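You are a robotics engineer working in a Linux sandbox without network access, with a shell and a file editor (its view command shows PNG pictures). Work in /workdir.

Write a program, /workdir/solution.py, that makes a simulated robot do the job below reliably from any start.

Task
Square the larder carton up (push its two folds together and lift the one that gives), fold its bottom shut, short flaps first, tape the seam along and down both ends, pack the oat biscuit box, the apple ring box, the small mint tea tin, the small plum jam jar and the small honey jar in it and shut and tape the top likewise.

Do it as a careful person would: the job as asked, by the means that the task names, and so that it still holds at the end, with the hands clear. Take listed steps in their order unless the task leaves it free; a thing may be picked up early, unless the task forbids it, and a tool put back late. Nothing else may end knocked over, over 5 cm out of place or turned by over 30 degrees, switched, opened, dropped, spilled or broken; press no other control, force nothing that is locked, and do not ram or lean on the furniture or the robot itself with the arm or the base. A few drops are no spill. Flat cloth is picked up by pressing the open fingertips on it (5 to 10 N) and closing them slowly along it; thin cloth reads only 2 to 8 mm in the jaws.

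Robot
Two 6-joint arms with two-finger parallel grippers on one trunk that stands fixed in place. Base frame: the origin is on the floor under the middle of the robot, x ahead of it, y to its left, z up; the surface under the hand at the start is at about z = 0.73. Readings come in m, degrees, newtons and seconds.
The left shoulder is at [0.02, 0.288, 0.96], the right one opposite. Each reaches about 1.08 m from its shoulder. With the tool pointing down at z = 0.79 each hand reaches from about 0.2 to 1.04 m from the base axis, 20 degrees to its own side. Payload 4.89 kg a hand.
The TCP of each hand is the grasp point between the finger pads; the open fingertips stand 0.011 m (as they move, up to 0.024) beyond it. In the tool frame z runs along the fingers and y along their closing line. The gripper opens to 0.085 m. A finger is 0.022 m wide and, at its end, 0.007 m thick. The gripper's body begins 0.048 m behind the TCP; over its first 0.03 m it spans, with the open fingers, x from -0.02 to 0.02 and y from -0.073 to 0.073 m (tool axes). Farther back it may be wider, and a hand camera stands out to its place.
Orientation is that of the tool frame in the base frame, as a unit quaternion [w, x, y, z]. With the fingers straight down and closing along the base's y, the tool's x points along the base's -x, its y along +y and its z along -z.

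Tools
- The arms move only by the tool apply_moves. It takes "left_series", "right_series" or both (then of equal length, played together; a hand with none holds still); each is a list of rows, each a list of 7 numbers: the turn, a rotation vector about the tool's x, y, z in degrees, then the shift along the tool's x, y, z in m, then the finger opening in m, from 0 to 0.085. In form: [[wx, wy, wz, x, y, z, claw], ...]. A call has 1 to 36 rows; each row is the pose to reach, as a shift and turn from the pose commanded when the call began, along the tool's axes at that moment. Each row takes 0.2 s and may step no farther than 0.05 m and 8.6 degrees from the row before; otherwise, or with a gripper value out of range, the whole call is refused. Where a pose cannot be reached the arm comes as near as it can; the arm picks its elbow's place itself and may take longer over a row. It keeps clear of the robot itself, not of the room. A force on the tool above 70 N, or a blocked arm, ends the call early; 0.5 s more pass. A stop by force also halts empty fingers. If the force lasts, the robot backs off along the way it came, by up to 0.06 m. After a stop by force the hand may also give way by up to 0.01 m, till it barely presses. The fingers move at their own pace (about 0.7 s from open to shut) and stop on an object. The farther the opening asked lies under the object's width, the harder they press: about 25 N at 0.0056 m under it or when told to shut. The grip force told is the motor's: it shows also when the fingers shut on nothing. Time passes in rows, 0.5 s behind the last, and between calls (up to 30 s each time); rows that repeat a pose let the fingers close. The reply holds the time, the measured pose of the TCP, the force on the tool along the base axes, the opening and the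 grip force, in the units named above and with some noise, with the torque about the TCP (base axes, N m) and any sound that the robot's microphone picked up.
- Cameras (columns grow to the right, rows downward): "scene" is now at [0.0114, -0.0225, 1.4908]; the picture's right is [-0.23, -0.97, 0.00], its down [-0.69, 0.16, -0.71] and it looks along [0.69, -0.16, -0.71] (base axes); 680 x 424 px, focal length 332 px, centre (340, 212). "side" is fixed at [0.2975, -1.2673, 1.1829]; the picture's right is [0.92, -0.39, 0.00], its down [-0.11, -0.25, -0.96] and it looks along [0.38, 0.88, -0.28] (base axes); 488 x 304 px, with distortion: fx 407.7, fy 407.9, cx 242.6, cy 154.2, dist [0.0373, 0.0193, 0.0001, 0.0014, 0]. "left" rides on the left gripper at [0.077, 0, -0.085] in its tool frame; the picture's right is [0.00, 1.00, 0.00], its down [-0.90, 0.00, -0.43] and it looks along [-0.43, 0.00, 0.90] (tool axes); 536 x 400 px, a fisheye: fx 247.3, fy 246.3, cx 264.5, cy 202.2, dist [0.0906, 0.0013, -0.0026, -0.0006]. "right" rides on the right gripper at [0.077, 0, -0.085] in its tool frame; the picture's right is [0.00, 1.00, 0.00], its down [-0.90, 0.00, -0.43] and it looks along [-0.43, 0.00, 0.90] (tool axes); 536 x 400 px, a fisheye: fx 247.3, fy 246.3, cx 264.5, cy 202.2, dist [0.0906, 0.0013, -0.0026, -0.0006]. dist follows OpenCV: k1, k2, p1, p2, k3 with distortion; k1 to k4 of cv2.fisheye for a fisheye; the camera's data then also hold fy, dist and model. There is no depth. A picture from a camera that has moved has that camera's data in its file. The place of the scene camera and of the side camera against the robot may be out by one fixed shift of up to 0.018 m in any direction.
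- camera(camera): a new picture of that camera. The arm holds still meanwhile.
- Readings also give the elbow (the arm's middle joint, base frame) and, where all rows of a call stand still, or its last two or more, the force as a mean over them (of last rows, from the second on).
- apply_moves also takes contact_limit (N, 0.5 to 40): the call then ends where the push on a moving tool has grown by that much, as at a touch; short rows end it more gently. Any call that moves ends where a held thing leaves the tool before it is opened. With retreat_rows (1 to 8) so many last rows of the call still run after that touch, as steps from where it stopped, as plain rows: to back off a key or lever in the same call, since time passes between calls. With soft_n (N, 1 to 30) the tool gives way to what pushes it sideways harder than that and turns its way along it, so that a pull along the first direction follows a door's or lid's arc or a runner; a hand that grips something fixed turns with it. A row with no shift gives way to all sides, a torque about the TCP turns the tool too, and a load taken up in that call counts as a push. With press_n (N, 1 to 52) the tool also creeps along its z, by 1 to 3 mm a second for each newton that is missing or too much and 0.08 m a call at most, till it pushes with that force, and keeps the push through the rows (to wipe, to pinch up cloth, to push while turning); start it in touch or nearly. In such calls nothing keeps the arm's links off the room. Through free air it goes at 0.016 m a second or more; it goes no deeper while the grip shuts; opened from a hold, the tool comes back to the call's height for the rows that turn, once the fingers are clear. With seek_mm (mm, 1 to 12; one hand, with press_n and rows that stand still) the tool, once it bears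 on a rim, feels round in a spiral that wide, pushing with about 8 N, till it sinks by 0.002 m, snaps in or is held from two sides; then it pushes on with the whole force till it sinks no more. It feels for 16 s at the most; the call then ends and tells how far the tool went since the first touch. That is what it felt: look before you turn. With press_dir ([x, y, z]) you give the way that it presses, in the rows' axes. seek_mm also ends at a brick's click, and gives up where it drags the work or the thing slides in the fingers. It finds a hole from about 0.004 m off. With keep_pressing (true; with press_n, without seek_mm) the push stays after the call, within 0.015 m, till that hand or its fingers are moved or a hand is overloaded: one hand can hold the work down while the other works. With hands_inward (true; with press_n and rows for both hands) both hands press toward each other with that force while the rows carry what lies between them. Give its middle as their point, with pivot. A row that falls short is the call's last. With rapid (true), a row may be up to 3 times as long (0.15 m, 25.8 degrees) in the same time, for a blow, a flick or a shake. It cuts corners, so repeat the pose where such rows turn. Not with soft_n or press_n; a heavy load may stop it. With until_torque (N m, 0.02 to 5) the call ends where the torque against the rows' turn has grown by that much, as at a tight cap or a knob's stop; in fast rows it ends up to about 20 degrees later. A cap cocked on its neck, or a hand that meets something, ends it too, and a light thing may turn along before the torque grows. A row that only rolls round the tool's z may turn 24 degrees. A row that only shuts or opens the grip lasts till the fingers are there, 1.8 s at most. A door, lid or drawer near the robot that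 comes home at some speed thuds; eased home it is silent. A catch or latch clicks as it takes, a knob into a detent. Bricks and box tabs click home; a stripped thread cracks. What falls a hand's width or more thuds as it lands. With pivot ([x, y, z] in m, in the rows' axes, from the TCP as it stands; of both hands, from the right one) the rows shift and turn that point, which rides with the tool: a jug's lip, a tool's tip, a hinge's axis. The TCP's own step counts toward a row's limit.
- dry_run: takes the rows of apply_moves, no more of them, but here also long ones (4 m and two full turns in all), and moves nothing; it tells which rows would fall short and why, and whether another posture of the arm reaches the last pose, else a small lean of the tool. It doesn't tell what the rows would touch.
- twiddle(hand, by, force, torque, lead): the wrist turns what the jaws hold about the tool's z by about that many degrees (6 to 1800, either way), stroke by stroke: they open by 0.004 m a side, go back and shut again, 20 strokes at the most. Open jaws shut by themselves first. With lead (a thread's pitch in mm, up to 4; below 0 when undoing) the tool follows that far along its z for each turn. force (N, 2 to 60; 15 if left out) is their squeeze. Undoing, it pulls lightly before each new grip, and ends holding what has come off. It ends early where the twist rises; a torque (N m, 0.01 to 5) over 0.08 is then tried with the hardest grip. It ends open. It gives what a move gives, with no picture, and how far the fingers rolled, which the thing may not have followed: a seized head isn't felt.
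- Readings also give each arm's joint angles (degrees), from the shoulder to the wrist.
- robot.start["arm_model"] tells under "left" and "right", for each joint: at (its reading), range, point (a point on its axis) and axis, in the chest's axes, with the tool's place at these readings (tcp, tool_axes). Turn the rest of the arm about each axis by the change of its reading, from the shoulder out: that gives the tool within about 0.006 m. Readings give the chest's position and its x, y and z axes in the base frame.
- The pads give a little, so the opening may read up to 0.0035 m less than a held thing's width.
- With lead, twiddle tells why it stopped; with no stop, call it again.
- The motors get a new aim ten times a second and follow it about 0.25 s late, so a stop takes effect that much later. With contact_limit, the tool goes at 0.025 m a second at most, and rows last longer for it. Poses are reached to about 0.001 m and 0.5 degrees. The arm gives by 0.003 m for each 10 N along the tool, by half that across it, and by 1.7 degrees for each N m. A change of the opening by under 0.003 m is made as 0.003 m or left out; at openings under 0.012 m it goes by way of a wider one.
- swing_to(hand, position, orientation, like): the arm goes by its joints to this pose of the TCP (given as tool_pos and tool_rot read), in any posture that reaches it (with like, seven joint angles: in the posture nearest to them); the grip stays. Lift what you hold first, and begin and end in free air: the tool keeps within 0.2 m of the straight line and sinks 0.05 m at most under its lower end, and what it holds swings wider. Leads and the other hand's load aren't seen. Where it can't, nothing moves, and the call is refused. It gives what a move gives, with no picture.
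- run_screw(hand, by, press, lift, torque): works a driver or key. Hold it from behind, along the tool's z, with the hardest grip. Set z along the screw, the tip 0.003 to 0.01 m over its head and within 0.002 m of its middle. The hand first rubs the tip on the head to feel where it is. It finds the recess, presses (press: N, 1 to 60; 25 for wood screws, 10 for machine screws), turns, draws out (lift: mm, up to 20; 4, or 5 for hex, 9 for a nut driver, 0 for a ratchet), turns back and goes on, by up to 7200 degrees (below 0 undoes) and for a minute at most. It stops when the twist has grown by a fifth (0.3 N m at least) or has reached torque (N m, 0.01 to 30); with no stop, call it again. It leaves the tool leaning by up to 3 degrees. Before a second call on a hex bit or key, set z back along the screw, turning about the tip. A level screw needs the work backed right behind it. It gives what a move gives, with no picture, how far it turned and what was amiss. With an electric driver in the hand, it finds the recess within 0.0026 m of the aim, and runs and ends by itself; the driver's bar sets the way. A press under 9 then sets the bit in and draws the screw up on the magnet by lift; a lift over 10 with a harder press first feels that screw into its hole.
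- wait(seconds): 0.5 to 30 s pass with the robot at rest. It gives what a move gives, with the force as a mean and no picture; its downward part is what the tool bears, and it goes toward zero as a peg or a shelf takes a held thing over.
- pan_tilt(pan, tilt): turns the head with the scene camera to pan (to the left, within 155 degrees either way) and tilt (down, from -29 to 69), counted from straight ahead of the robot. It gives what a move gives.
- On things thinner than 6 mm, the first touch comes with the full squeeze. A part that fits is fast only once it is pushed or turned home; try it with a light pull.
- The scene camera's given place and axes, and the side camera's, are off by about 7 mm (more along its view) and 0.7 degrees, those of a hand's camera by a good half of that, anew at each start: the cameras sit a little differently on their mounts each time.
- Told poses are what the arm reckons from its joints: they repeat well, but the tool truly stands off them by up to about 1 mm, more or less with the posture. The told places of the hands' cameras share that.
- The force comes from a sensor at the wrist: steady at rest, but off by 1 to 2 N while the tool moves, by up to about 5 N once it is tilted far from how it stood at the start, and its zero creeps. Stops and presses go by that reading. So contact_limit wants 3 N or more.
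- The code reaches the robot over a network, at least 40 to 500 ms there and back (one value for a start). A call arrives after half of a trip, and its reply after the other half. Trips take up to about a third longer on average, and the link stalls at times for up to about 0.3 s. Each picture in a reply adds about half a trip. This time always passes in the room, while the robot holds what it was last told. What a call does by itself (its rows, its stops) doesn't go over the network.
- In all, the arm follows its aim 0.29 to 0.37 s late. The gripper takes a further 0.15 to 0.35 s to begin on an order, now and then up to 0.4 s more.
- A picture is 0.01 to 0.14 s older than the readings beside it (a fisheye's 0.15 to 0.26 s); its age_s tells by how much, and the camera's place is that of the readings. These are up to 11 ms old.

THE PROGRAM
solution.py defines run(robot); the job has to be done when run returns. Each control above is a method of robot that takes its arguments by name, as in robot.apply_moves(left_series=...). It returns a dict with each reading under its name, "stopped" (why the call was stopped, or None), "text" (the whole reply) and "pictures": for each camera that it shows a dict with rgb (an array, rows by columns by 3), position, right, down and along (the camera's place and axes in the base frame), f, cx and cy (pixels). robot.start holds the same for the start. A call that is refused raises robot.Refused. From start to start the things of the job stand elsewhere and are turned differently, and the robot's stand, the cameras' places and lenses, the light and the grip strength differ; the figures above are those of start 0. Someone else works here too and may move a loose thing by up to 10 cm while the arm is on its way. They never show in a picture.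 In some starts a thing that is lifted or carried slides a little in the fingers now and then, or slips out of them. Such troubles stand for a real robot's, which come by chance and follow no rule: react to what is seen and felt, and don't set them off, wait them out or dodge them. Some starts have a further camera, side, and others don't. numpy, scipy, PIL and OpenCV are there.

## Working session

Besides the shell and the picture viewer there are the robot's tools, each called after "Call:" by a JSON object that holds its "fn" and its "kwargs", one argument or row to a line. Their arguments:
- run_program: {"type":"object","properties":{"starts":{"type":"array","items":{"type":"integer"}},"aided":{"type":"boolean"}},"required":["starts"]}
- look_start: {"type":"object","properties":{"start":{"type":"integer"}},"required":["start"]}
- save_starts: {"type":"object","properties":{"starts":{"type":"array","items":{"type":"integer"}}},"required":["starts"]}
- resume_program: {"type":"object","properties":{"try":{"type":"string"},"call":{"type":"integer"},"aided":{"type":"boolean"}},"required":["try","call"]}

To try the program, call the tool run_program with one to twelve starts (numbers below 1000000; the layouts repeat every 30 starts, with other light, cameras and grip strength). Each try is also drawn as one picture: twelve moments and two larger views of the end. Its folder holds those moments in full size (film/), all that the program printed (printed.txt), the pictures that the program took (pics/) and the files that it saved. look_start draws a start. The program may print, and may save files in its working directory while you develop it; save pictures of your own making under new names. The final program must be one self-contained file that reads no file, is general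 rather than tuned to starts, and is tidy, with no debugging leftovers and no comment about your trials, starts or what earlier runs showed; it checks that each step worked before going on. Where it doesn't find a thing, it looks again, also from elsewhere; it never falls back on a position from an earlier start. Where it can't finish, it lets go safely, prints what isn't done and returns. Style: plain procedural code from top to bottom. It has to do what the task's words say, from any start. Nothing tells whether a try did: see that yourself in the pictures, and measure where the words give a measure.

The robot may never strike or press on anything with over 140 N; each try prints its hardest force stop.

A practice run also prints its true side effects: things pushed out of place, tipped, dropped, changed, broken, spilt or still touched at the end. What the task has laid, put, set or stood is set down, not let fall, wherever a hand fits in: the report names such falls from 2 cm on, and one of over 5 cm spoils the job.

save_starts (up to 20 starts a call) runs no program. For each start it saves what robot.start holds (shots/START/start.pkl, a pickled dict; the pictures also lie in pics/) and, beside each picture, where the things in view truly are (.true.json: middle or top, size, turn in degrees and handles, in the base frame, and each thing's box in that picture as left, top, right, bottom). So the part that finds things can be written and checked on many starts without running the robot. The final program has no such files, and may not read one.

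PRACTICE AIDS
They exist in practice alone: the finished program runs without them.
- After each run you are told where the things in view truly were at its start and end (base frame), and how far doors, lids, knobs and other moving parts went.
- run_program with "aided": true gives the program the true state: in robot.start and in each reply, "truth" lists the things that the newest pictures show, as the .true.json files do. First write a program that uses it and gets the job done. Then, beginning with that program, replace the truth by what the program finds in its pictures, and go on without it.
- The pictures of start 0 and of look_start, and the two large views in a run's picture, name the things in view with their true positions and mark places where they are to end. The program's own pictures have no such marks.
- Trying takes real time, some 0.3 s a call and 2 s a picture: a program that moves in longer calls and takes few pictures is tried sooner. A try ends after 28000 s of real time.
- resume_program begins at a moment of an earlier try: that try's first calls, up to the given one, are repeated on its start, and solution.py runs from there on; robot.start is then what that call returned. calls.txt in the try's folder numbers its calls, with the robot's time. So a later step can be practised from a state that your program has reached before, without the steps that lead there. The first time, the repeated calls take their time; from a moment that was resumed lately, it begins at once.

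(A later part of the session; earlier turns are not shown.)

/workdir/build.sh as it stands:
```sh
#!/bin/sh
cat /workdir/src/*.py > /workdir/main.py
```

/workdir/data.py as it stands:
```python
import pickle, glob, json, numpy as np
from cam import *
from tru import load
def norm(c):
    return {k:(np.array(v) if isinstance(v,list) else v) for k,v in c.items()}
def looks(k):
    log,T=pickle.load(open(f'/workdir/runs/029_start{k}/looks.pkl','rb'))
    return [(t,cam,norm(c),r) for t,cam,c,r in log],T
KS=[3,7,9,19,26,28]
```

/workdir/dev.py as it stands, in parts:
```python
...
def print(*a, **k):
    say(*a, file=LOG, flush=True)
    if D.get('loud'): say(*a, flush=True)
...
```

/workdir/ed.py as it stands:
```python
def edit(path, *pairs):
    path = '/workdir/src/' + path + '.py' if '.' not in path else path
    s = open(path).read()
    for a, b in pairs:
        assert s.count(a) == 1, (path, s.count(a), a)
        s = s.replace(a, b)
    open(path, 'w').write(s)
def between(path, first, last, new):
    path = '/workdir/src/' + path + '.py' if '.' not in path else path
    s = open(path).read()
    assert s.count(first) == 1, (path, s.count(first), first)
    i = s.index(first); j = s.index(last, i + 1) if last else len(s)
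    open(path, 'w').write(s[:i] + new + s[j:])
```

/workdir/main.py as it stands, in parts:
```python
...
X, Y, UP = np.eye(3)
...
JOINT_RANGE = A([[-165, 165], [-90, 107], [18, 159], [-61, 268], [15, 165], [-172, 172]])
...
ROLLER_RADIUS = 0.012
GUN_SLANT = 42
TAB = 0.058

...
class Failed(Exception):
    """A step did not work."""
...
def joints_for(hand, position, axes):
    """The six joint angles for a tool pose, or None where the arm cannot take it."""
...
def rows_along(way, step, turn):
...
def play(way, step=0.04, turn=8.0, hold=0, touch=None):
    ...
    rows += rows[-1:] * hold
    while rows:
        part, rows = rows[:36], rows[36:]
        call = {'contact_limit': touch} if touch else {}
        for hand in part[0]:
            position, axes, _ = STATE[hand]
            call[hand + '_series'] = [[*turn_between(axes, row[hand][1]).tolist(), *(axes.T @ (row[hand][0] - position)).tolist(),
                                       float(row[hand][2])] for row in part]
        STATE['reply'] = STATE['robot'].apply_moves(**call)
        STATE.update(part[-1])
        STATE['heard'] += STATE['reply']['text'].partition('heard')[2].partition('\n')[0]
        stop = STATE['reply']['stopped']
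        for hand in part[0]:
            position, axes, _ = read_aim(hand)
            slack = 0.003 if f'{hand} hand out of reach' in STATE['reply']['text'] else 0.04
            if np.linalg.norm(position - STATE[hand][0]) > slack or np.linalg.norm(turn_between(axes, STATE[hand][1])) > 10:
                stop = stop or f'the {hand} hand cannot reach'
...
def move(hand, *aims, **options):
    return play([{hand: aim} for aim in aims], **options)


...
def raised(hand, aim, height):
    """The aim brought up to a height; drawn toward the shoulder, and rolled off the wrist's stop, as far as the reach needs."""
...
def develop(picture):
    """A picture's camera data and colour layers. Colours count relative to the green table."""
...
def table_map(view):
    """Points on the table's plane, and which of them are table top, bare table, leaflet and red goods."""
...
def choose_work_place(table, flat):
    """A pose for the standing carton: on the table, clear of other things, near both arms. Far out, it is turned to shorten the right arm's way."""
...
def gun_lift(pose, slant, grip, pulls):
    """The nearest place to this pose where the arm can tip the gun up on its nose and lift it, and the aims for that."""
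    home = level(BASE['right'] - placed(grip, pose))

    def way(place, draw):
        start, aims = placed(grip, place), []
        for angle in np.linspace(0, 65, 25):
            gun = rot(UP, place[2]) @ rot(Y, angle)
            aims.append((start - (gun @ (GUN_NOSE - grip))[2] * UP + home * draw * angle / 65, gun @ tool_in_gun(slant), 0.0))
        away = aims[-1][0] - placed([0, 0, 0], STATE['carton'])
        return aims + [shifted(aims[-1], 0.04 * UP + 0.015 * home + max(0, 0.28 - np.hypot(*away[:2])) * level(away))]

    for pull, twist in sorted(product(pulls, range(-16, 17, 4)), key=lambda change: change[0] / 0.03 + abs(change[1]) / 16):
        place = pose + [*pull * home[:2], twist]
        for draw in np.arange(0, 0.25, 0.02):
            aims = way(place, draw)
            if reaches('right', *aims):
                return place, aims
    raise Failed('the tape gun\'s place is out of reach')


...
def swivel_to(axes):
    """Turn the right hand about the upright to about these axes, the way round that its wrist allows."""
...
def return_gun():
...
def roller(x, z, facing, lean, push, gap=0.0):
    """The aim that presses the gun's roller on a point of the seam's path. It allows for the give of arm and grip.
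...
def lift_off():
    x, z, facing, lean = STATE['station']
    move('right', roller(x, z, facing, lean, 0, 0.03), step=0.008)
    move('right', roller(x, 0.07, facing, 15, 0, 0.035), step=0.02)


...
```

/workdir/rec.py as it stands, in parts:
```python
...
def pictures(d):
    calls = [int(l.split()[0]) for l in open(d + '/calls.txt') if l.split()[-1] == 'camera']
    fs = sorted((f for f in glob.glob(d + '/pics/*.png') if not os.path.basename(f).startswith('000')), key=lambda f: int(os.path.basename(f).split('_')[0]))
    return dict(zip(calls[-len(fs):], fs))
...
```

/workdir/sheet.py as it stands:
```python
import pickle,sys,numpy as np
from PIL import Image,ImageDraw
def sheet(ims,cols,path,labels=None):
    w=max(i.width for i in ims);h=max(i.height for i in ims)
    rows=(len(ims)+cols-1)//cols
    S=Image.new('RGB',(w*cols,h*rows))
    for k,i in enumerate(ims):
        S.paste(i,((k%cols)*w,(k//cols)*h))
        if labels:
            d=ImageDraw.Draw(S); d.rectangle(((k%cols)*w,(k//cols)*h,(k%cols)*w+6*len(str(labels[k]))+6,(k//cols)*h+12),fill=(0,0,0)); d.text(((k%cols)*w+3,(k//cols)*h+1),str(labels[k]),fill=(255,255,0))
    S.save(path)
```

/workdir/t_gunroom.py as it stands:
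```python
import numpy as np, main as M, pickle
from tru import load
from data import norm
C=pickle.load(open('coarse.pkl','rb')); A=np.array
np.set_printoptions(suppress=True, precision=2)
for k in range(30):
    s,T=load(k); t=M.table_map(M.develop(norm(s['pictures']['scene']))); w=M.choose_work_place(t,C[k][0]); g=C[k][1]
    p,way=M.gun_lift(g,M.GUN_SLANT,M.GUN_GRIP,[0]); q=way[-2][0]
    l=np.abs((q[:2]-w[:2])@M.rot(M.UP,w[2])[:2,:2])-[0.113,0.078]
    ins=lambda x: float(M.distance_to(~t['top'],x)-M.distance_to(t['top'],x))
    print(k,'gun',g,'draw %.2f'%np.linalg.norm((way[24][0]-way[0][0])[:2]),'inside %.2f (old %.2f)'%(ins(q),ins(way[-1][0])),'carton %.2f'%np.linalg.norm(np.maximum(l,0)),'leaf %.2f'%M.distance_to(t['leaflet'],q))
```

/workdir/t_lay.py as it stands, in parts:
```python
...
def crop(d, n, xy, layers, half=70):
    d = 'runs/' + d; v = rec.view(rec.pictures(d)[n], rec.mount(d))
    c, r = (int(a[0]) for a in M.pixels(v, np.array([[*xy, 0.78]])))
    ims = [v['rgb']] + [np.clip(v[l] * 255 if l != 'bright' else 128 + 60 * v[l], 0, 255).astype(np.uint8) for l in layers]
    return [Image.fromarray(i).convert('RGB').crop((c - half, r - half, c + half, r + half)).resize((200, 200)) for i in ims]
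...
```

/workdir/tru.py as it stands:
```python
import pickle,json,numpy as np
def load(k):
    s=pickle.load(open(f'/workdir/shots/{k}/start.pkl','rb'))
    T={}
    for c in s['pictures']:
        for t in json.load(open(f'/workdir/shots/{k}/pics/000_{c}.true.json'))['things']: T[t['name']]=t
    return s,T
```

Call:
{"fn": "run_program", "kwargs": {
  "starts": [1,9,12,16,26,28],
  "aided": true
}}

```text
start 1: the program ran to its end; ended at 220 s after 67 calls; force stops 0; side effects: none; picture: runs/066_start1/film.png
truly, at the start (base frame, m): larder carton middle [0.833, -0.198, 0.732], turned -103.0 degrees; oat biscuit box middle [0.837, 0.207, 0.761], turned -139.0 degrees; larder carton inside top [0.789, -0.188, 0.808], turned -103.0 degrees; apple ring box middle [0.913, 0.154, 0.765], turned -139.0 degrees; small mint tea tin middle [0.916, 0.276, 0.774], turned -139.0 degrees; small plum jam jar middle [0.846, 0.334, 0.771], turned -139.0 degrees; small honey jar middle [0.774, 0.271, 0.771], turned -139.0 degrees; larder carton back bottom flap middle [0.712, -0.324, 0.741], turned to 0.0 degrees (shut 90.0, open 0.0); larder carton right bottom flap middle [0.708, -0.359, 0.734], turned to -0.0 degrees (shut 90.0, open 0.0); larder carton front bottom flap middle [0.746, -0.178, 0.732], turned to 0.0 degrees (shut 90.0, open 0.0); larder carton left bottom flap middle [0.758, -0.145, 0.738], turned to 0.0 degrees (shut 90.0, open 0.0); larder carton back wall middle [0.799, -0.344, 0.741], turned to 178.0 degrees (shut 90.0, open 0.0); larder carton right wall middle [0.791, -0.379, 0.734], turned to 2.0 degrees (shut 90.0, open 0.0); larder carton left wall middle [0.841, -0.164, 0.738], turned to 2.0 degrees (shut 90.0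, open 0.0); larder carton back top flap middle [0.885, -0.364, 0.741], turned to 0.0 degrees (shut 90.0, open 0.0); larder carton right top flap middle [0.874, -0.398, 0.734], turned to -0.0 degrees (shut 90.0, open 0.0)
truly, at the end (base frame, m): larder carton middle [0.833, -0.198, 0.733], turned -103.0 degrees; oat biscuit box middle [0.837, 0.207, 0.761], turned -139.0 degrees; larder carton inside top [0.789, -0.188, 0.81], turned -103.0 degrees; apple ring box middle [0.913, 0.154, 0.765], turned -139.0 degrees; small mint tea tin middle [0.916, 0.276, 0.774], turned -139.0 degrees; small plum jam jar middle [0.846, 0.334, 0.771], turned -139.0 degrees; small honey jar middle [0.774, 0.271, 0.771], turned -139.0 degrees
truly, parts that move: larder carton back bottom flap turns from 90 (shut) to 0 (open) degrees: 0 at the start, 0 to 0 on the way, 0 at the end; larder carton right bottom flap turns from 90 (shut) to 0 (open) degrees: -0 at the start, -0 to 0.1 on the way, 0.1 at the end; larder carton front bottom flap turns from 90 (shut) to 0 (open) degrees: 0 at the start, 0 to 0 on the way, 0 at the end; larder carton left bottom flap turns from 90 (shut) to 0 (open) degrees: 0 at the start, 0 to 0 on the way, 0 at the end; larder carton back wall turns from 90 (shut) to 0 (open) degrees: 178 at the start, 178 to 178 on the way, 178 at the end; larder carton right wall turns from 90 (shut) to 0 (open) degrees: 2 at the start, 2 to 2 on the way, 2 at the end; larder carton left wall turns from 90 (shut) to 0 (open) degrees: 2 at the start, 2 to 2 on the way, 2 at the end; larder carton back top flap turns from 90 (shut) to 0 (open) degrees: 0 at the start, 0 to 0.4 on the way, 0.4 at the end
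#35 carry: test drop
#51 carry: the tape gun is not to be seen
#64 carry: the tape gun is not to be seen

start 9: the program ran to its end; ended at 233 s after 66 calls; force stops 0; side effects: lp gun on the floor; picture: runs/066_start9/film.png
truly, at the start (base frame, m): larder carton middle [0.749, -0.113, 0.732], turned -57.0 degrees; oat biscuit box middle [0.817, 0.235, 0.761], turned 94.0 degrees; larder carton inside top [0.711, -0.137, 0.808], turned -57.0 degrees; apple ring box middle [0.728, 0.207, 0.765], turned 94.0 degrees; small mint tea tin middle [0.824, 0.131, 0.774], turned 94.0 degrees; small plum jam jar middle [0.912, 0.152, 0.771], turned 94.0 degrees; small honey jar middle [0.906, 0.247, 0.771], turned 94.0 degrees; larder carton back bottom flap middle [0.755, -0.287, 0.741], turned to 0.0 degrees (shut 90.0, open 0.0); larder carton front bottom flap middle [0.674, -0.161, 0.732], turned to 0.0 degrees (shut 90.0, open 0.0); larder carton right bottom flap middle [0.777, -0.315, 0.734], turned to -0.0 degrees (shut 90.0, open 0.0); larder carton left bottom flap middle [0.658, -0.129, 0.738], turned to 0.0 degrees (shut 90.0, open 0.0); larder carton back wall middle [0.829, -0.239, 0.741], turned to 178.0 degrees (shut 90.0, open 0.0); larder carton right wall middle [0.848, -0.269, 0.734], turned to 2.0 degrees (shut 90.0, open 0.0); larder carton left wall middle [0.73, -0.083, 0.738], turned to 2.0 degrees (shut 90.0, open 0.0); larder carton back top flap middle [0.904, -0.191, 0.741], turned to 0.0 degrees (shut 90.0, open 0.0); larder goods board middle [0.819, 0.193, 0.735], turned 94.0 degrees
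truly, at the end (base frame, m): larder carton middle [0.749, -0.113, 0.732], turned -57.0 degrees; oat biscuit box middle [0.817, 0.235, 0.761], turned 94.0 degrees; larder carton inside top [0.711, -0.137, 0.808], turned -57.0 degrees; apple ring box middle [0.728, 0.207, 0.765], turned 94.0 degrees; small mint tea tin middle [0.824, 0.131, 0.774], turned 94.0 degrees; small plum jam jar middle [0.912, 0.152, 0.771], turned 94.0 degrees; small honey jar middle [0.906, 0.247, 0.771], turned 94.0 degrees
truly, parts that move: larder carton back bottom flap turns from 90 (shut) to 0 (open) degrees: 0 at the start, 0 to 0 on the way, 0 at the end; larder carton front bottom flap turns from 90 (shut) to 0 (open) degrees: 0 at the start, 0 to 0 on the way, 0 at the end; larder carton right bottom flap turns from 90 (shut) to 0 (open) degrees: -0 at the start, -0 to -0 on the way, -0 at the end; larder carton left bottom flap turns from 90 (shut) to 0 (open) degrees: 0 at the start, 0 to 0 on the way, 0 at the end; larder carton back wall turns from 90 (shut) to 0 (open) degrees: 178 at the start, 178 to 178 on the way, 178 at the end; larder carton right wall turns from 90 (shut) to 0 (open) degrees: 2 at the start, 2 to 2 on the way, 2 at the end; larder carton left wall turns from 90 (shut) to 0 (open) degrees: 2 at the start, 2 to 2 on the way, 2 at the end; larder carton back top flap turns from 90 (shut) to 0 (open) degrees: 0 at the start, 0 to 0 on the way, 0 at the end
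#34 carry: test drop
#50 carry: the tape gun is not to be seen
#63 carry: the tape gun is not to be seen

start 12: the program ran to its end; ended at 226 s after 66 calls; force stops 0; side effects: lp gun on the floor; picture: runs/066_start12/film.png
truly, at the start (base frame, m): larder carton middle [0.74, -0.285, 0.732], turned -90.0 degrees; oat biscuit box middle [0.73, -0.061, 0.761], turned -105.0 degrees; larder carton inside top [0.695, -0.285, 0.808], turned -90.0 degrees; apple ring box middle [0.823, -0.062, 0.765], turned -105.0 degrees; small mint tea tin middle [0.757, 0.04, 0.774], turned -105.0 degrees; small plum jam jar middle [0.666, 0.049, 0.771], turned -105.0 degrees; small honey jar middle [0.642, -0.044, 0.771], turned -105.0 degrees; larder goods board middle [0.741, -0.02, 0.735], turned -105.0 degrees; larder carton back bottom flap middle [0.651, -0.435, 0.741], turned to 0.0 degrees (shut 90.0, open 0.0); larder carton right bottom flap middle [0.655, -0.47, 0.734], turned to -0.0 degrees (shut 90.0, open 0.0); larder carton back wall middle [0.74, -0.435, 0.741], turned to 178.0 degrees (shut 90.0, open 0.0); larder carton front bottom flap middle [0.651, -0.285, 0.732], turned to 0.0 degrees (shut 90.0, open 0.0); larder carton left bottom flap middle [0.655, -0.25, 0.738], turned to 0.0 degrees (shut 90.0, open 0.0); larder carton back top flap middle [0.829, -0.435, 0.741], turned to 0.0 degrees (shut 90.0, open 0.0); larder carton left wall middle [0.74, -0.25, 0.738], turned to 2.0 degrees (shut 90.0, open 0.0); larder carton front top flap middle [0.829, -0.285, 0.732], turned to 0.0 degrees (shut 90.0, open 0.0)
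truly, at the end (base frame, m): larder carton middle [0.74, -0.285, 0.732], turned -90.0 degrees; oat biscuit box middle [0.73, -0.061, 0.761], turned -105.0 degrees; larder carton inside top [0.695, -0.285, 0.808], turned -90.0 degrees; apple ring box middle [0.823, -0.062, 0.765], turned -105.0 degrees; small mint tea tin middle [0.757, 0.04, 0.774], turned -105.0 degrees; small plum jam jar middle [0.666, 0.049, 0.771], turned -105.0 degrees; small honey jar middle [0.642, -0.044, 0.771], turned -105.0 degrees
truly, parts that move: larder carton back bottom flap turns from 90 (shut) to 0 (open) degrees: 0 at the start, 0 to 0.4 on the way, 0.4 at the end; larder carton right bottom flap turns from 90 (shut) to 0 (open) degrees: -0 at the start, -0 to -0 on the way, -0 at the end; larder carton back wall turns from 90 (shut) to 0 (open) degrees: 178 at the start, 178 to 178 on the way, 178 at the end; larder carton front bottom flap turns from 90 (shut) to 0 (open) degrees: 0 at the start, 0 to 0 on the way, 0 at the end; larder carton left bottom flap turns from 90 (shut) to 0 (open) degrees: 0 at the start, 0 to 0 on the way, 0 at the end; larder carton back top flap turns from 90 (shut) to 0 (open) degrees: 0 at the start, 0 to 0 on the way, 0 at the end; larder carton left wall turns from 90 (shut) to 0 (open) degrees: 2 at the start, 2 to 2 on the way, 2 at the end; larder carton front top flap turns from 90 (shut) to 0 (open) degrees: 0 at the start, 0 to 0 on the way, 0 at the end
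#34 carry: test drop
#50 carry: the tape gun is not to be seen
#63 carry: the tape gun is not to be seen

start 16: the program ran to its end; ended at 213 s after 67 calls; force stops 0; side effects: none; picture: runs/066_start16/film.png
truly, at the start (base frame, m): larder carton middle [0.79, -0.135, 0.732], turned -90.0 degrees; oat biscuit box middle [0.812, 0.143, 0.761], turned -16.0 degrees; larder carton inside top [0.745, -0.135, 0.808], turned -90.0 degrees; apple ring box middle [0.817, 0.236, 0.765], turned -16.0 degrees; small mint tea tin middle [0.713, 0.172, 0.774], turned -16.0 degrees; small plum jam jar middle [0.701, 0.082, 0.771], turned -16.0 degrees; small honey jar middle [0.793, 0.055, 0.771], turned -16.0 degrees; larder goods board middle [0.772, 0.155, 0.735], turned -16.0 degrees; larder carton back bottom flap middle [0.701, -0.285, 0.741], turned to 0.0 degrees (shut 90.0, open 0.0); larder carton right bottom flap middle [0.705, -0.32, 0.734], turned to -0.0 degrees (shut 90.0, open 0.0); larder carton left bottom flap middle [0.705, -0.1, 0.738], turned to 0.0 degrees (shut 90.0, open 0.0); larder carton front bottom flap middle [0.701, -0.135, 0.732], turned to 0.0 degrees (shut 90.0, open 0.0); larder carton left wall middle [0.79, -0.1, 0.738], turned to 2.0 degrees (shut 90.0, open 0.0)
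truly, at the end (base frame, m): larder carton middle [0.79, -0.135, 0.732], turned -90.0 degrees; oat biscuit box middle [0.812, 0.143, 0.761], turned -16.0 degrees; larder carton inside top [0.745, -0.135, 0.808], turned -90.0 degrees; apple ring box middle [0.817, 0.236, 0.765], turned -16.0 degrees; small mint tea tin middle [0.713, 0.172, 0.774], turned -16.0 degrees; small plum jam jar middle [0.701, 0.082, 0.771], turned -16.0 degrees; small honey jar middle [0.793, 0.055, 0.771], turned -16.0 degrees
truly, parts that move: larder carton back bottom flap turns from 90 (shut) to 0 (open) degrees: 0 at the start, 0 to 0 on the way, 0 at the end; larder carton right bottom flap turns from 90 (shut) to 0 (open) degrees: -0 at the start, -0 to -0 on the way, -0 at the end; larder carton left bottom flap turns from 90 (shut) to 0 (open) degrees: 0 at the start, 0 to 0 on the way, 0 at the end; larder carton front bottom flap turns from 90 (shut) to 0 (open) degrees: 0 at the start, 0 to 0 on the way, 0 at the end; larder carton left wall turns from 90 (shut) to 0 (open) degrees: 2 at the start, 2 to 2 on the way, 2 at the end; larder carton back wall turns from 90 (shut) to 0 (open) degrees: 178 at the start, 178 to 178 on the way, 178 at the end; larder carton front top flap turns from 90 (shut) to 0 (open) degrees: 0 at the start, 0 to 0 on the way, 0 at the end; larder carton left top flap turns from 90 (shut) to 0 (open) degrees: 0 at the start, 0 to 0 on the way, 0 at the end
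#35 carry: test drop
#51 carry: the tape gun is not to be seen
#64 carry: the tape gun is not to be seen

start 26: the program ran to its end; ended at 243 s after 68 calls; force stops 0; side effects: lp gun on the floor; picture: runs/066_start26/film.png
truly, at the start (base frame, m): larder carton middle [0.858, -0.316, 0.732], turned -89.0 degrees; oat biscuit box middle [0.916, 0.046, 0.761], turned -178.0 degrees; larder carton inside top [0.813, -0.317, 0.808], turned -89.0 degrees; apple ring box middle [0.941, -0.043, 0.765], turned -178.0 degrees; small mint tea tin middle [1.019, 0.05, 0.774], turned -178.0 degrees; small plum jam jar middle [1.002, 0.139, 0.771], turned -178.0 degrees; small honey jar middle [0.906, 0.135, 0.771], turned -178.0 degrees; larder carton back bottom flap middle [0.77, -0.467, 0.741], turned to 0.0 degrees (shut 90.0, open 0.0); larder carton right bottom flap middle [0.775, -0.502, 0.734], turned to -0.0 degrees (shut 90.0, open 0.0); larder carton front bottom flap middle [0.769, -0.317, 0.732], turned to 0.0 degrees (shut 90.0, open 0.0); larder carton back wall middle [0.859, -0.466, 0.741], turned to 178.0 degrees (shut 90.0, open 0.0); larder carton right wall middle [0.86, -0.501, 0.734], turned to 2.0 degrees (shut 90.0, open 0.0); larder carton left bottom flap middle [0.772, -0.282, 0.738], turned to 0.0 degrees (shut 90.0, open 0.0); larder carton left wall middle [0.857, -0.281, 0.738], turned to 2.0 degrees (shut 90.0, open 0.0); larder carton back top flap middle [0.948, -0.465, 0.741], turned to 0.0 degrees (shut 90.0, open 0.0); larder carton right top flap middle [0.945, -0.5, 0.734], turned to -0.0 degrees (shut 90.0, open 0.0)
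truly, at the end (base frame, m): larder carton middle [0.86, -0.315, 0.732], turned -91.0 degrees; oat biscuit box middle [0.916, 0.046, 0.761], turned -178.0 degrees; larder carton inside top [0.815, -0.315, 0.809], turned -91.0 degrees; apple ring box middle [0.941, -0.043, 0.765], turned -178.0 degrees; small mint tea tin middle [1.019, 0.05, 0.774], turned -178.0 degrees; small plum jam jar middle [1.002, 0.139, 0.771], turned -178.0 degrees; small honey jar middle [0.906, 0.135, 0.771], turned -178.0 degrees
truly, parts that move: larder carton back bottom flap turns from 90 (shut) to 0 (open) degrees: 0 at the start, 0 to 0.5 on the way, 0.5 at the end; larder carton right bottom flap turns from 90 (shut) to 0 (open) degrees: -0 at the start, -0.1 to -0 on the way, -0.1 at the end; larder carton front bottom flap turns from 90 (shut) to 0 (open) degrees: 0 at the start, 0 to 0 on the way, 0 at the end; larder carton back wall turns from 90 (shut) to 0 (open) degrees: 178 at the start, 178 to 178 on the way, 178 at the end; larder carton right wall turns from 90 (shut) to 0 (open) degrees: 2 at the start, 2 to 2 on the way, 2 at the end; larder carton left bottom flap turns from 90 (shut) to 0 (open) degrees: 0 at the start, 0 to 0 on the way, 0 at the end; larder carton left wall turns from 90 (shut) to 0 (open) degrees: 2 at the start, 2 to 2 on the way, 2 at the end; larder carton back top flap turns from 90 (shut) to 0 (open) degrees: 0 at the start, 0 to 0 on the way, 0 at the end
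#36 carry: test drop
#52 carry: the tape gun is not to be seen
#65 carry: the tape gun is not to be seen

start 28: the program ran to its end; ended at 207 s after 66 calls; force stops 0; side effects: lp gun on the floor; picture: runs/066_start28/film.png
truly, at the start (base frame, m): larder carton middle [0.706, -0.169, 0.732], turned -30.0 degrees; oat biscuit box middle [0.575, 0.062, 0.761], turned -53.0 degrees; larder carton inside top [0.684, -0.207, 0.808], turned -30.0 degrees; apple ring box middle [0.634, 0.133, 0.765], turned -53.0 degrees; small mint tea tin middle [0.513, 0.145, 0.774], turned -53.0 degrees; small plum jam jar middle [0.449, 0.08, 0.771], turned -53.0 degrees; small honey jar middle [0.507, 0.003, 0.771], turned -53.0 degrees; larder carton left bottom flap middle [0.633, -0.225, 0.738], turned to 0.0 degrees (shut 90.0, open 0.0); larder carton front bottom flap middle [0.662, -0.246, 0.732], turned to 0.0 degrees (shut 90.0, open 0.0); larder carton back bottom flap middle [0.792, -0.32, 0.741], turned to 0.0 degrees (shut 90.0, open 0.0); larder carton left wall middle [0.675, -0.151, 0.738], turned to 2.0 degrees (shut 90.0, open 0.0); larder goods board middle [0.55, 0.095, 0.735], turned -53.0 degrees; larder carton back wall middle [0.836, -0.243, 0.741], turned to 178.0 degrees (shut 90.0, open 0.0); larder carton right bottom flap middle [0.824, -0.334, 0.734], turned to -0.0 degrees (shut 90.0, open 0.0); larder carton left top flap middle [0.717, -0.077, 0.738], turned to 0.0 degrees (shut 90.0, open 0.0); larder carton front top flap middle [0.75, -0.092, 0.732], turned to 0.0 degrees (shut 90.0, open 0.0)
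truly, at the end (base frame, m): larder carton middle [0.706, -0.169, 0.732], turned -30.0 degrees; oat biscuit box middle [0.575, 0.062, 0.761], turned -53.0 degrees; larder carton inside top [0.684, -0.207, 0.808], turned -30.0 degrees; apple ring box middle [0.634, 0.133, 0.765], turned -53.0 degrees; small mint tea tin middle [0.513, 0.145, 0.774], turned -53.0 degrees; small plum jam jar middle [0.449, 0.08, 0.771], turned -53.0 degrees; small honey jar middle [0.507, 0.003, 0.771], turned -53.0 degrees
truly, parts that move: larder carton left bottom flap turns from 90 (shut) to 0 (open) degrees: 0 at the start, 0 to 0 on the way, 0 at the end; larder carton front bottom flap turns from 90 (shut) to 0 (open) degrees: 0 at the start, 0 to 0 on the way, 0 at the end; larder carton back bottom flap turns from 90 (shut) to 0 (open) degrees: 0 at the start, 0 to 0 on the way, 0 at the end; larder carton left wall turns from 90 (shut) to 0 (open) degrees: 2 at the start, 2 to 2 on the way, 2 at the end; larder carton back wall turns from 90 (shut) to 0 (open) degrees: 178 at the start, 178 to 178 on the way, 178 at the end; larder carton right bottom flap turns from 90 (shut) to 0 (open) degrees: -0 at the start, -0 to -0 on the way, -0 at the end; larder carton left top flap turns from 90 (shut) to 0 (open) degrees: 0 at the start, 0 to 0 on the way, 0 at the end; larder carton front top flap turns from 90 (shut) to 0 (open) degrees: 0 at the start, 0 to 0 on the way, 0 at the end
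#34 carry: test drop
#50 carry: the tape gun is not to be seen
#63 carry: the tape gun is not to be seen
```

```bash
cd /workdir; for k in 1 9 16 26; do echo "-- $k"; grep -vE 'truth|arrived|calibration|survey' runs/066_start$k/log.txt | cut -c1-135 | head -17 | grep -E 'in hand:|gun down|DROP|lies|== drop|#[3-4][0-9] .*gun:'; done; python - <<'E'
import glob
from PIL import Image
from sheet import sheet
ims=[];L=[]
for k in (1,9,12,16,26,28):
    f=sorted(glob.glob(f'/workdir/runs/066_start{k}/o_*fail_scene.png'))[0]; ims.append(Image.open(f).crop((200,60,680,360))); L.append(k)
sheet(ims,3,'/tmp/v.png',L)
E
```

```text
-- 1
== drop at None
  #22 81s in hand: 40.2 [-52.3 -15.3 -0.0946] 0.8927 
  #23 81s in hand: 40.3 [-52.4 -15.3 -0.0996] 0.8931 
  #26 100s gun down: [-2.5 1.3 -1.9] [0 0 0] 
== drop at 29
  #30 108s gun: [0.9042 -0.5511 -1.4] 0.922 
  DROPPED [ 0.797 -0.557  0.966]
   lies []
  #43 146s gun: [0.7756 -0.5677 14.9] 0.323 
-- 9
== drop at None
  #22 86s in hand: 39.4 [-51.6 -17.0 2.2] 0.9152 
  #23 86s in hand: 39.5 [-51.5 -17.0 2.2] 0.915 
  #26 105s gun down: [-1.4 0.3 -4.0] [0 0 0] 
== drop at 25
  #30 113s gun: [0.7552 -0.5573 -0.4426] 0.9325 
  DROPPED [ 0.697 -0.573  0.939]
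FAILED at #34 carry: Failed('test drop') @carry:24 take_gun:1012 move:214 play:19
   lies []
  #42 151s gun: [0.7926 -0.4242 43.0] 0.0112  heard: thud
-- 16
== drop at None
  #22 78s in hand: 40.6 [-50.8 -18.1 -1.6] 0.9024 
  #23 78s in hand: 40.7 [-51.1 -17.8 -1.6] 0.9045 
  #26 96s gun down: [-0.1 1.4 -0.5] [0 0 0] 
== drop at 28
  #30 104s gun: [0.828 -0.5349 -0.8333] 0.9338 
  DROPPED [ 0.76  -0.548  0.966]
   lies []
  #43 140s gun: [0.7617 -0.5454 -35.4] 0.383 
-- 26
== drop at None
  #23 92s in hand: 40.4 [-52.5 -19.2 -1.0] 0.8854 
  #24 92s in hand: 40.3 [-52.5 -19.3 -0.8639] 0.8857 
  #28 118s gun down: [1.2 0.6 -4.3] [0 0 0] 
== drop at 27
  #32 127s gun: [0.9439 -0.7093 -14.8] 0.9456 
  DROPPED [ 0.78  -0.674  0.966]
FAILED at #36 carry: Failed('test drop') @carry:24 take_gun:1012 move:214 play:19
   lies []
```

View /tmp/v.png

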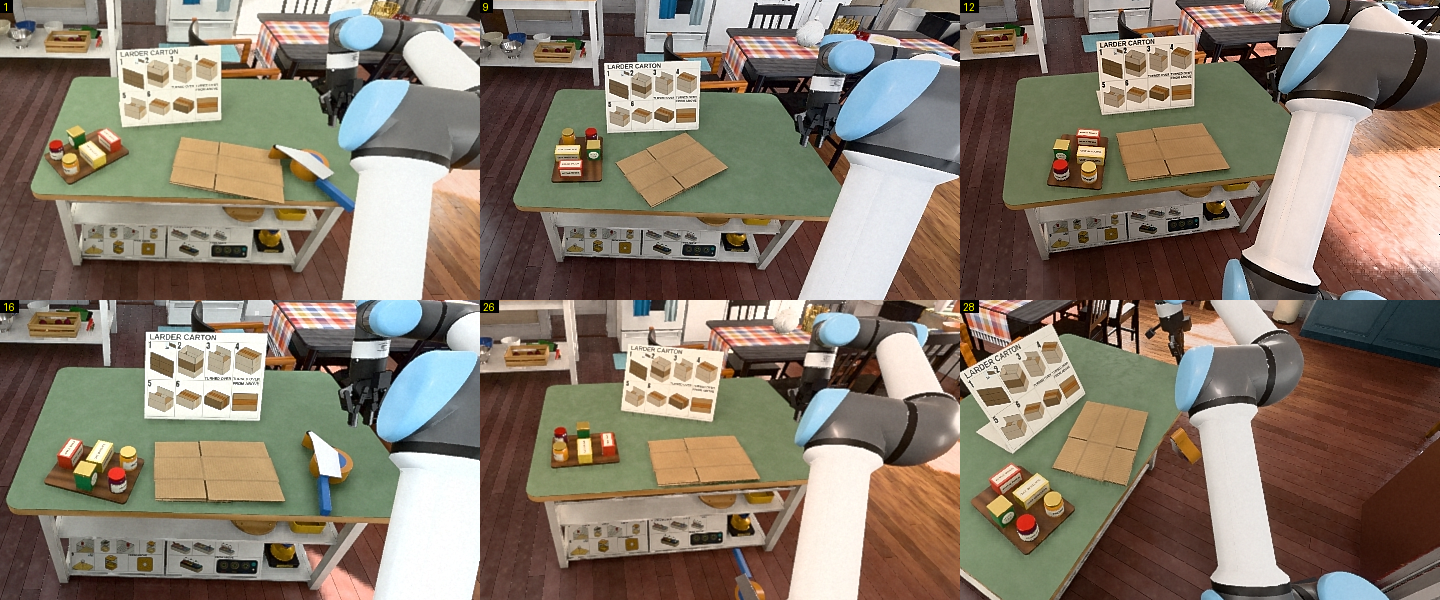

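```bash
cd /workdir; grep -l 'slipped out' runs/*/log.txt runs/*/printed.txt | cut -d/ -f2 | sort -u | while read r; do echo "$r: $(grep -h 'slipped out' runs/$r/log.txt runs/$r/printed.txt 2>/dev/null | head -1 | cut -c1-150)"; done; ls -d runs/0[56]*_start* | wc -l; d=runs/064_start109; awk '$1>=82 && $1<=112' $d/calls.txt | sed 's/apply_moves/m/; s/ s / /' | tr '\n' ';'; python - <<'E'
import rec, json, numpy as np
from PIL import Image
from sheet import sheet
d='runs/064_start109'
P=[(n,f) for n,f in sorted(rec.pictures(d).items()) if 85<n<150]
P=[(n,f) for n,f in P if json.load(open(f[:-4]+'.json'))['position'][1]<-0.45][:3]
sheet([Image.open(f).resize((402,300)) for n,f in P],3,'/tmp/v.png',[f"{n} {np.round(json.load(open(f[:-4]+'.json'))['position'],2)}" for n,f in P])
E
```

```text
055_start17: FAILED at #253 pack the plum jam jar: Failed('it slipped out of the fingers') @pack:1273 pick:1190 nudge:220 move:216 play:209
057_start19: FAILED at #121 tape the bottom: Failed('it slipped out of the fingers') @tape:1126 take_gun:909 move:216 play:209
057_start3: FAILED at #260 pack the mint tea tin: Failed('it slipped out of the fingers') @pack:1294 make_way:1278 move_to_bare_table:1268 set_down:1220 travel:25
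057_start9: FAILED at #223 pack the apple ring box: Failed('it slipped out of the fingers') @pack:1293 put_in_carton:1241 travel:250 move:216 play:209
061_start19: FAILED at #241 plum jam jar: Failed('it slipped out of the fingers') @lay:29 set_down:1225 travel:250 move:216 play:209
062_start13: FAILED at #102 tape the bottom: Failed('it slipped out of the fingers') @tape:1172 take_gun:955 move:213 play:206
062_start26: FAILED at #232 pack the mint tea tin: Failed('it slipped out of the fingers') @pack:1370 pack_first:1363 make_way:1343 <genexpr>:1343 move_to_bare_tab
062_start3: FAILED at #230 pack the apple ring box: Failed('it slipped out of the fingers') @pack:1370 pack_first:1363 make_way:1343 <genexpr>:1343 move_to_bare_t
063_start13: FAILED at #265 pack the plum jam jar: Failed('it slipped out of the fingers') @pack:1398 pack_first:1388 pick:1296 nudge:218 move:214 play:23 play:207
064_start109: tape the bottom: it slipped out of the fingers
065_start119: pack the mint tea tin: it slipped out of the fingers
065_start121: tape the top: it slipped out of the fingers
98
82 303.5 m;83 309.8 m;84 311.5 m;85 314.2 m;86 315.6 m;87 320.5 m;88 323.8 m;89 328.6 m;90 331.7 m;91 333.9 m;92 336.6 m;93 338.0 m;94 346.1 m;95 350.9 m;96 354.0 m;97 360.7 m;98 367.2 m;99 367.5 camera;100 380.5 m;101 380.8 camera;102 389.6 m;103 396.5 m;104 402.2 m;105 404.0 m;106 409.7 m;107 410.0 camera;108 414.6 m;109 414.9 camera;110 419.1 m;111 423.9 m;112 426.2 m;
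```

View /tmp/v.png

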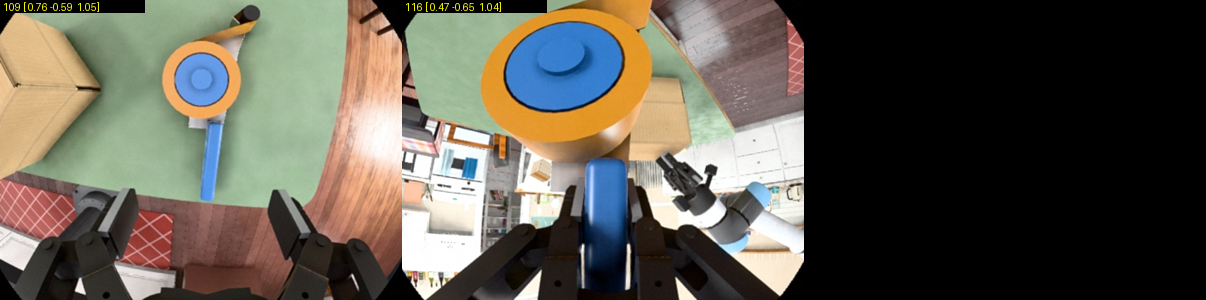

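```bash
cd /workdir; d=runs/064_start109; awk '$1>=112 && $1<=140' $d/calls.txt | sed 's/apply_moves/m/; s/ s / /' | tr '\n' ';'; echo; for r in 057_start19 062_start13; do echo "-- $r"; grep -vE 'truth|arrived' runs/$r/log.txt | grep -B3 -A12 -m1 'slipped out' | grep -E 'gun|STOP|GAVE|FAILED' | cut -c1-150; tail -2 runs/$r/printed.txt | cut -c1-150; done; grep -h -B2 'FAILED.*slipped' runs/0{55_start17,57_start3,57_start9,61_start19,62_start26,62_start3}/log.txt | grep -E 'grip:|STOP' | cut -c1-70
```

```text
112 426.2 m;113 434.2 m;114 435.5 m;115 442.3 m;116 442.6 camera;117 447.6 m;118 447.8 camera;119 450.9 m;120 453.1 m;121 454.6 m;122 455.8 m;123 459.0 m;124 461.5 m;125 463.9 m;126 467.4 m;127 475.5 m;128 476.7 m;129 480.4 m;130 485.2 m;131 489.1 m;132 490.5 m;133 492.7 m;134 493.8 m;135 498.4 m;136 501.3 m;137 502.8 m;138 504.5 m;139 510.5 m;140 516.6 m;
-- 057_start19
  #117 411s gun: [0.7576 -0.5958 2.4] 0.9299 
  #120 420s gun grip: 0.022 [-1.0 -0.3 3.9] 
  #121 STOP stopped in row 22 (right hand): the held thing left the tool; the commanded pose is now the measured one
FAILED at #121 tape the bottom: Failed('it slipped out of the fingers') @tape:1126 take_gun:909 move:216 play:209
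     moved lue tape gun by [-0.068 -0.009 0] to [0.688, -0.605, 0.759] -10.0 0
FAILED at #138 tape the bottom: Failed('long flaps held: the push is 9 N') @tape:1124 hold_flaps:956 press_down:762
#168 tape the bottom: long flaps held: the push is 8 N
GAVE UP tape the bottom
-- 062_start13
  #98 351s gun: [0.7771 -0.5841 0.4684] 0.9287 
  #101 362s gun grip: 0.022 [0.6 0.3 0.6] 
  #102 STOP stopped in row 19 (right hand): the held thing left the tool; the commanded pose is now the measured one
FAILED at #102 tape the bottom: Failed('it slipped out of the fingers') @tape:1172 take_gun:955 move:213 play:206
     moved lue tape gun by [-0.063 -0.019 0] to [0.712, -0.604, 0.759] -15.0 0
  #120 423s gun: [0.7135 -0.6038 -13.7] 0.957 
  #123 435s gun: [0.7123 -0.6035 -14.2] 0.9301 
  #127 454s gun grip: 0.022 [-1.3 -0.9 -1.6] 
== gun in hand (call 128, 462s, cpu 43)
     moved lue tape gun by [-0.147 0.014 0.228] to [0.565, -0.59, 0.987] -124.0 89
     moved lue tape gun by [0.274 0.302 0.094] to [0.839, -0.288, 1.081] -115.0 89
#391 pack the plum jam jar: the plum jam jar is not to be seen
GAVE UP pack the plum jam jar
  #252 833s grip: 0.0508 41.9 
  #253 STOP stopped in row 5 (right hand): the held thing left the too
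  #258 836s grip: 0.0508 24.1 
  #260 STOP stopped in row 15 (left hand): the held thing left the too
  #221 787s grip: 0.0444 24.0 
  #223 STOP stopped in row 7 (right hand): the held thing left the too
  #239 815s grip: 0.0512 22.3 
  #241 STOP stopped in row 4 (right hand): the held thing left the too
  #230 859s grip: 0.0509 42.6 
  #232 STOP stopped in row 5 (left hand): the held thing left the tool
  #228 778s grip: 0.0444 14.1 
  #230 STOP stopped in row 13 (left hand): the held thing left the too
  #298 995s grip: 0.0508 24.7 
  #299 STOP stopped in row 5 (left hand): the held thing left the tool
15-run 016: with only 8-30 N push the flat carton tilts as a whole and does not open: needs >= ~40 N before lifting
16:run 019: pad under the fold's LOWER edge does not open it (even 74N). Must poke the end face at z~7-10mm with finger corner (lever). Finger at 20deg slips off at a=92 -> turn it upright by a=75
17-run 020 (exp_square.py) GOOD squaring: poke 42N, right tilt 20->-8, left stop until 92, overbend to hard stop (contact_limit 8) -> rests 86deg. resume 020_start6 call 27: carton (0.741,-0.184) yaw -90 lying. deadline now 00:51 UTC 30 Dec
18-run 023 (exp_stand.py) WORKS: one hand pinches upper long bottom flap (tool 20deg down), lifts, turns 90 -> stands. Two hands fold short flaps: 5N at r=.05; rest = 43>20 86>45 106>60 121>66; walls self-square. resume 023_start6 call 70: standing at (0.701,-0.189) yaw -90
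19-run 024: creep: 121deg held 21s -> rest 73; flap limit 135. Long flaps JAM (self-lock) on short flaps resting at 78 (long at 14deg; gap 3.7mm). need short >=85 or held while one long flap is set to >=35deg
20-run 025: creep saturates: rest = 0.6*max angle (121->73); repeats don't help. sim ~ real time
--
```

```bash
cd /workdir; d=runs/064_start109; awk '$1>=140 && $1<=172' $d/calls.txt | sed 's/apply_moves/m/; s/ s / /' | tr '\n' ';'; python - <<'E'
import rec, json, numpy as np
from PIL import Image
from sheet import sheet
d='runs/064_start109'
P=[(n,f) for n,f in sorted(rec.pictures(d).items()) if 140<n<200][:6]
sheet([Image.open(f).resize((402,300)) for n,f in P],3,'/tmp/v.png',[f"{n} {np.round(json.load(open(f[:-4]+'.json'))['position'],2)}" for n,f in P])
E
```

```text
140 516.6 m;141 520.6 m;142 523.3 m;143 524.8 m;144 526.2 m;145 529.7 m;146 533.1 m;147 536.0 m;148 537.9 m;149 542.1 m;150 543.5 m;151 550.9 m;152 551.1 camera;153 555.0 m;154 562.0 m;155 567.1 m;156 568.8 m;157 575.9 m;158 581.6 m;159 581.9 camera;160 590.0 m;161 596.9 m;162 601.7 m;163 604.3 m;164 610.0 m;165 610.3 camera;166 615.0 m;167 615.3 camera;168 624.1 m;169 627.4 m;170 627.7 camera;171 636.6 m;172 639.9 m;
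```

View /tmp/v.png

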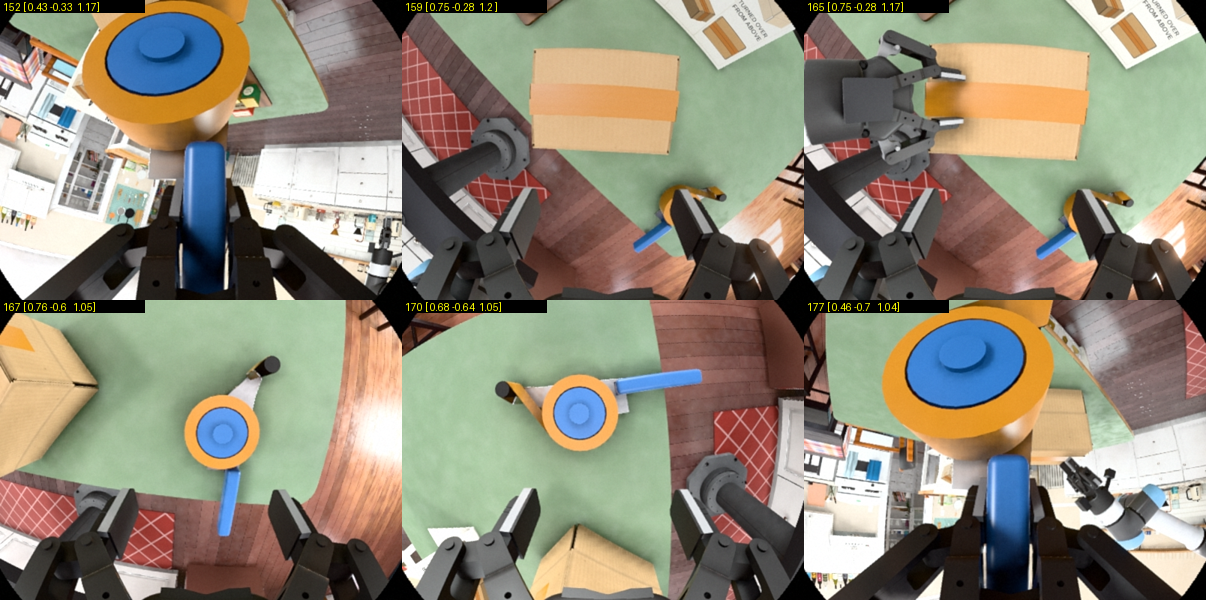

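```bash
cd /workdir; python - <<'E'
from ed import *
edit('e_tape',
 ('''    """The nearest place to this pose where the arm can tip the gun up on its nose and lift it, and the aims for that."""''',
  '''    """The nearest place to this pose where the arm can tip the gun up on its nose and lift it, and the aims for that.

    The nose is drawn toward the table's edge only as far as the reach needs.
    """'''),
 ("np.linspace(0, 65, 25)","np.linspace(0, GUN_TIP, 21)"),
 ("home * draw * angle / 65,","home * draw * (angle / GUN_TIP) ** 1.5,"),
 ("0.04 * UP + 0.015 * home + max(0, 0.28 -","0.03 * UP + 0.015 * home + max(0, 0.3 -"),
 ("np.arange(0, 0.25, 0.02)","np.arange(-0.08, 0.25, 0.02)"))
edit('a_base',("GUN_SLANT = 42\n","GUN_SLANT, GUN_TIP = 42, 54\n"))
E
./build.sh; sed -i "s/q=way\[-2\]\[0\]/M.STATE['x']=0; q=way[-1][0]/; s/p,way=M.gun_lift/M.STATE['carton']=w; p,way=M.gun_lift/; s/'draw %.2f'%np.linalg.norm((way\[24\]\[0\]-way\[0\]\[0\])\[:2\])/'out %.2f'%(way[20][0]-way[0][0])[0]/; s/'gun',g,//" t_gunroom.py; python t_gunroom.py | sed 's/(old [^)]*) //' | paste - - -
cat > t_gunreach.py <<'E'
"""Reach of the gun's carry for perturbed gun and carton poses."""
import numpy as np, main as M, pickle, collections
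from tru import load
from data import norm
C=pickle.load(open('coarse.pkl','rb')); A=np.array; S=M.STATE; rng=np.random.default_rng(0)
def play(way,step=0.04,turn=8.0,**k):
    rows=M.rows_along(way,step,turn)
    for r in rows:
        q=M.joints_for('right',*r['right'][:2])
        if q is None or q[2]<8 or np.any(q<M.JOINT_RANGE[:,0]-10) or np.any(q>M.JOINT_RANGE[:,1]+3): raise M.Failed('path '+str(None if q is None else q.round()))
        if 'q' in S and abs(q-S['q']).max()>40: raise M.Failed('jump')
        S['q']=q; S['low']=min(S['low'],q[2])
    S.update(rows[-1])
M.play=play; M.gun_in_hand=lambda:True; M.release_gun=lambda:None
bad=collections.Counter(); n=0; lows=[]
for k in range(30):
    s,T=load(k); t=M.table_map(M.develop(norm(s['pictures']['scene']))); w=M.choose_work_place(t,C[k][0])
    for i in range(8):
        g=C[k][1]+rng.normal(0,1,3)*[0.012,0.012,4]; c=w+rng.normal(0,1,3)*[0.006,0.006,1.5]; end=('bottom','top')[i%2]
        S.clear(); S.update({'carton':c,'gun place':g,'gun grip':(40,M.GUN_GRIP),'taping':(c,end),'path shift':np.zeros(3),'low':99}); n+=1; at='lift'
        try:
            way=M.gun_lift(g,42,M.GUN_GRIP,[0])[1]; S['right']=way[0]; M.move('right',*way); at='swivel'
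            over,hanging,_=M.roller(M.HALF_X,0,90,0,0,0.04); M.swivel_to(hanging); at='rise'
            M.move('right',M.raised('right',(S['right'][0],hanging,0.0),over[2])); at='over'
            M.move('right',*[M.roller(M.HALF_X,0,90,0,0,gap) for gap in (0.045,0.015)]); at='along'
            S['station']=(-0.1134,-0.058,180,42); M.move('right',M.roller(-0.1134,-0.058,180,42,0)); at='off'; M.lift_off(); at='return'; M.return_gun(); lows.append(S['low'])
        except M.Failed as e: bad[k,at,str(e)[:60]]+=1
print(n,'tries; least elbow',np.percentile(lows,[0,10,50]).round()); [print(b,v) for b,v in bad.items()]
E
python t_gunreach.py
```

```text
0 out 0.07 inside 0.15 carton 0.37 leaf 0.33	1 out 0.06 inside 0.21 carton 0.23 leaf 0.34	2 out 0.08 inside 0.22 carton 0.30 leaf 0.39
3 out 0.06 inside 0.17 carton 0.25 leaf 0.34	4 out 0.08 inside 0.17 carton 0.31 leaf 0.35	5 out 0.08 inside 0.20 carton 0.24 leaf 0.29
6 out 0.08 inside 0.21 carton 0.28 leaf 0.34	7 out -0.04 inside 0.13 carton 0.23 leaf 0.33	8 out 0.08 inside 0.21 carton 0.24 leaf 0.33
9 out 0.08 inside 0.18 carton 0.24 leaf 0.37	10 out 0.08 inside 0.21 carton 0.27 leaf 0.26	11 out 0.07 inside 0.19 carton 0.31 leaf 0.39
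12 out 0.07 inside 0.21 carton 0.26 leaf 0.27	13 out 0.08 inside 0.21 carton 0.30 leaf 0.41	14 out 0.06 inside 0.20 carton 0.29 leaf 0.34
15 out 0.08 inside 0.18 carton 0.24 leaf 0.39	16 out 0.08 inside 0.20 carton 0.19 leaf 0.28	17 out 0.04 inside 0.17 carton 0.21 leaf 0.29
18 out 0.08 inside 0.18 carton 0.23 leaf 0.38	19 out 0.08 inside 0.19 carton 0.22 leaf 0.35	20 out -0.02 inside 0.12 carton 0.22 leaf 0.36
21 out 0.04 inside 0.19 carton 0.18 leaf 0.36	22 out 0.02 inside 0.16 carton 0.26 leaf 0.36	23 out 0.08 inside 0.21 carton 0.24 leaf 0.27
24 out 0.07 inside 0.19 carton 0.29 leaf 0.32	25 out 0.07 inside 0.20 carton 0.29 leaf 0.29	26 out -0.06 inside 0.09 carton 0.28 leaf 0.34
27 out 0.08 inside 0.20 carton 0.27 leaf 0.37	28 out -0.12 inside 0.05 carton 0.18 leaf 0.34	29 out 0.02 inside 0.14 carton 0.28 leaf 0.38Traceback (most recent call last):
  File "/workdir/t_gunreach.py", line 26, in <module>
    S['station']=(-0.1134,-0.058,180,42); M.move('right',M.roller(-0.1134,-0.058,180,42,0)); at='off'; M.lift_off(); at='return'; M.return_gun(); lows.append(S['low'])
                                                                                                                                  ~~~~~~~~~~~~^^
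  File "/workdir/main.py", line 1043, in return_gun
    note('gun down', force('right'), place - STATE['gun place'])
                     ~~~~~^^^^^^^^^
  File "/workdir/main.py", line 163, in force
    return A(STATE['reply'][hand + '_contact_force'], float)
             ~~~~~^^^^^^^^^
KeyError: 'reply'
```

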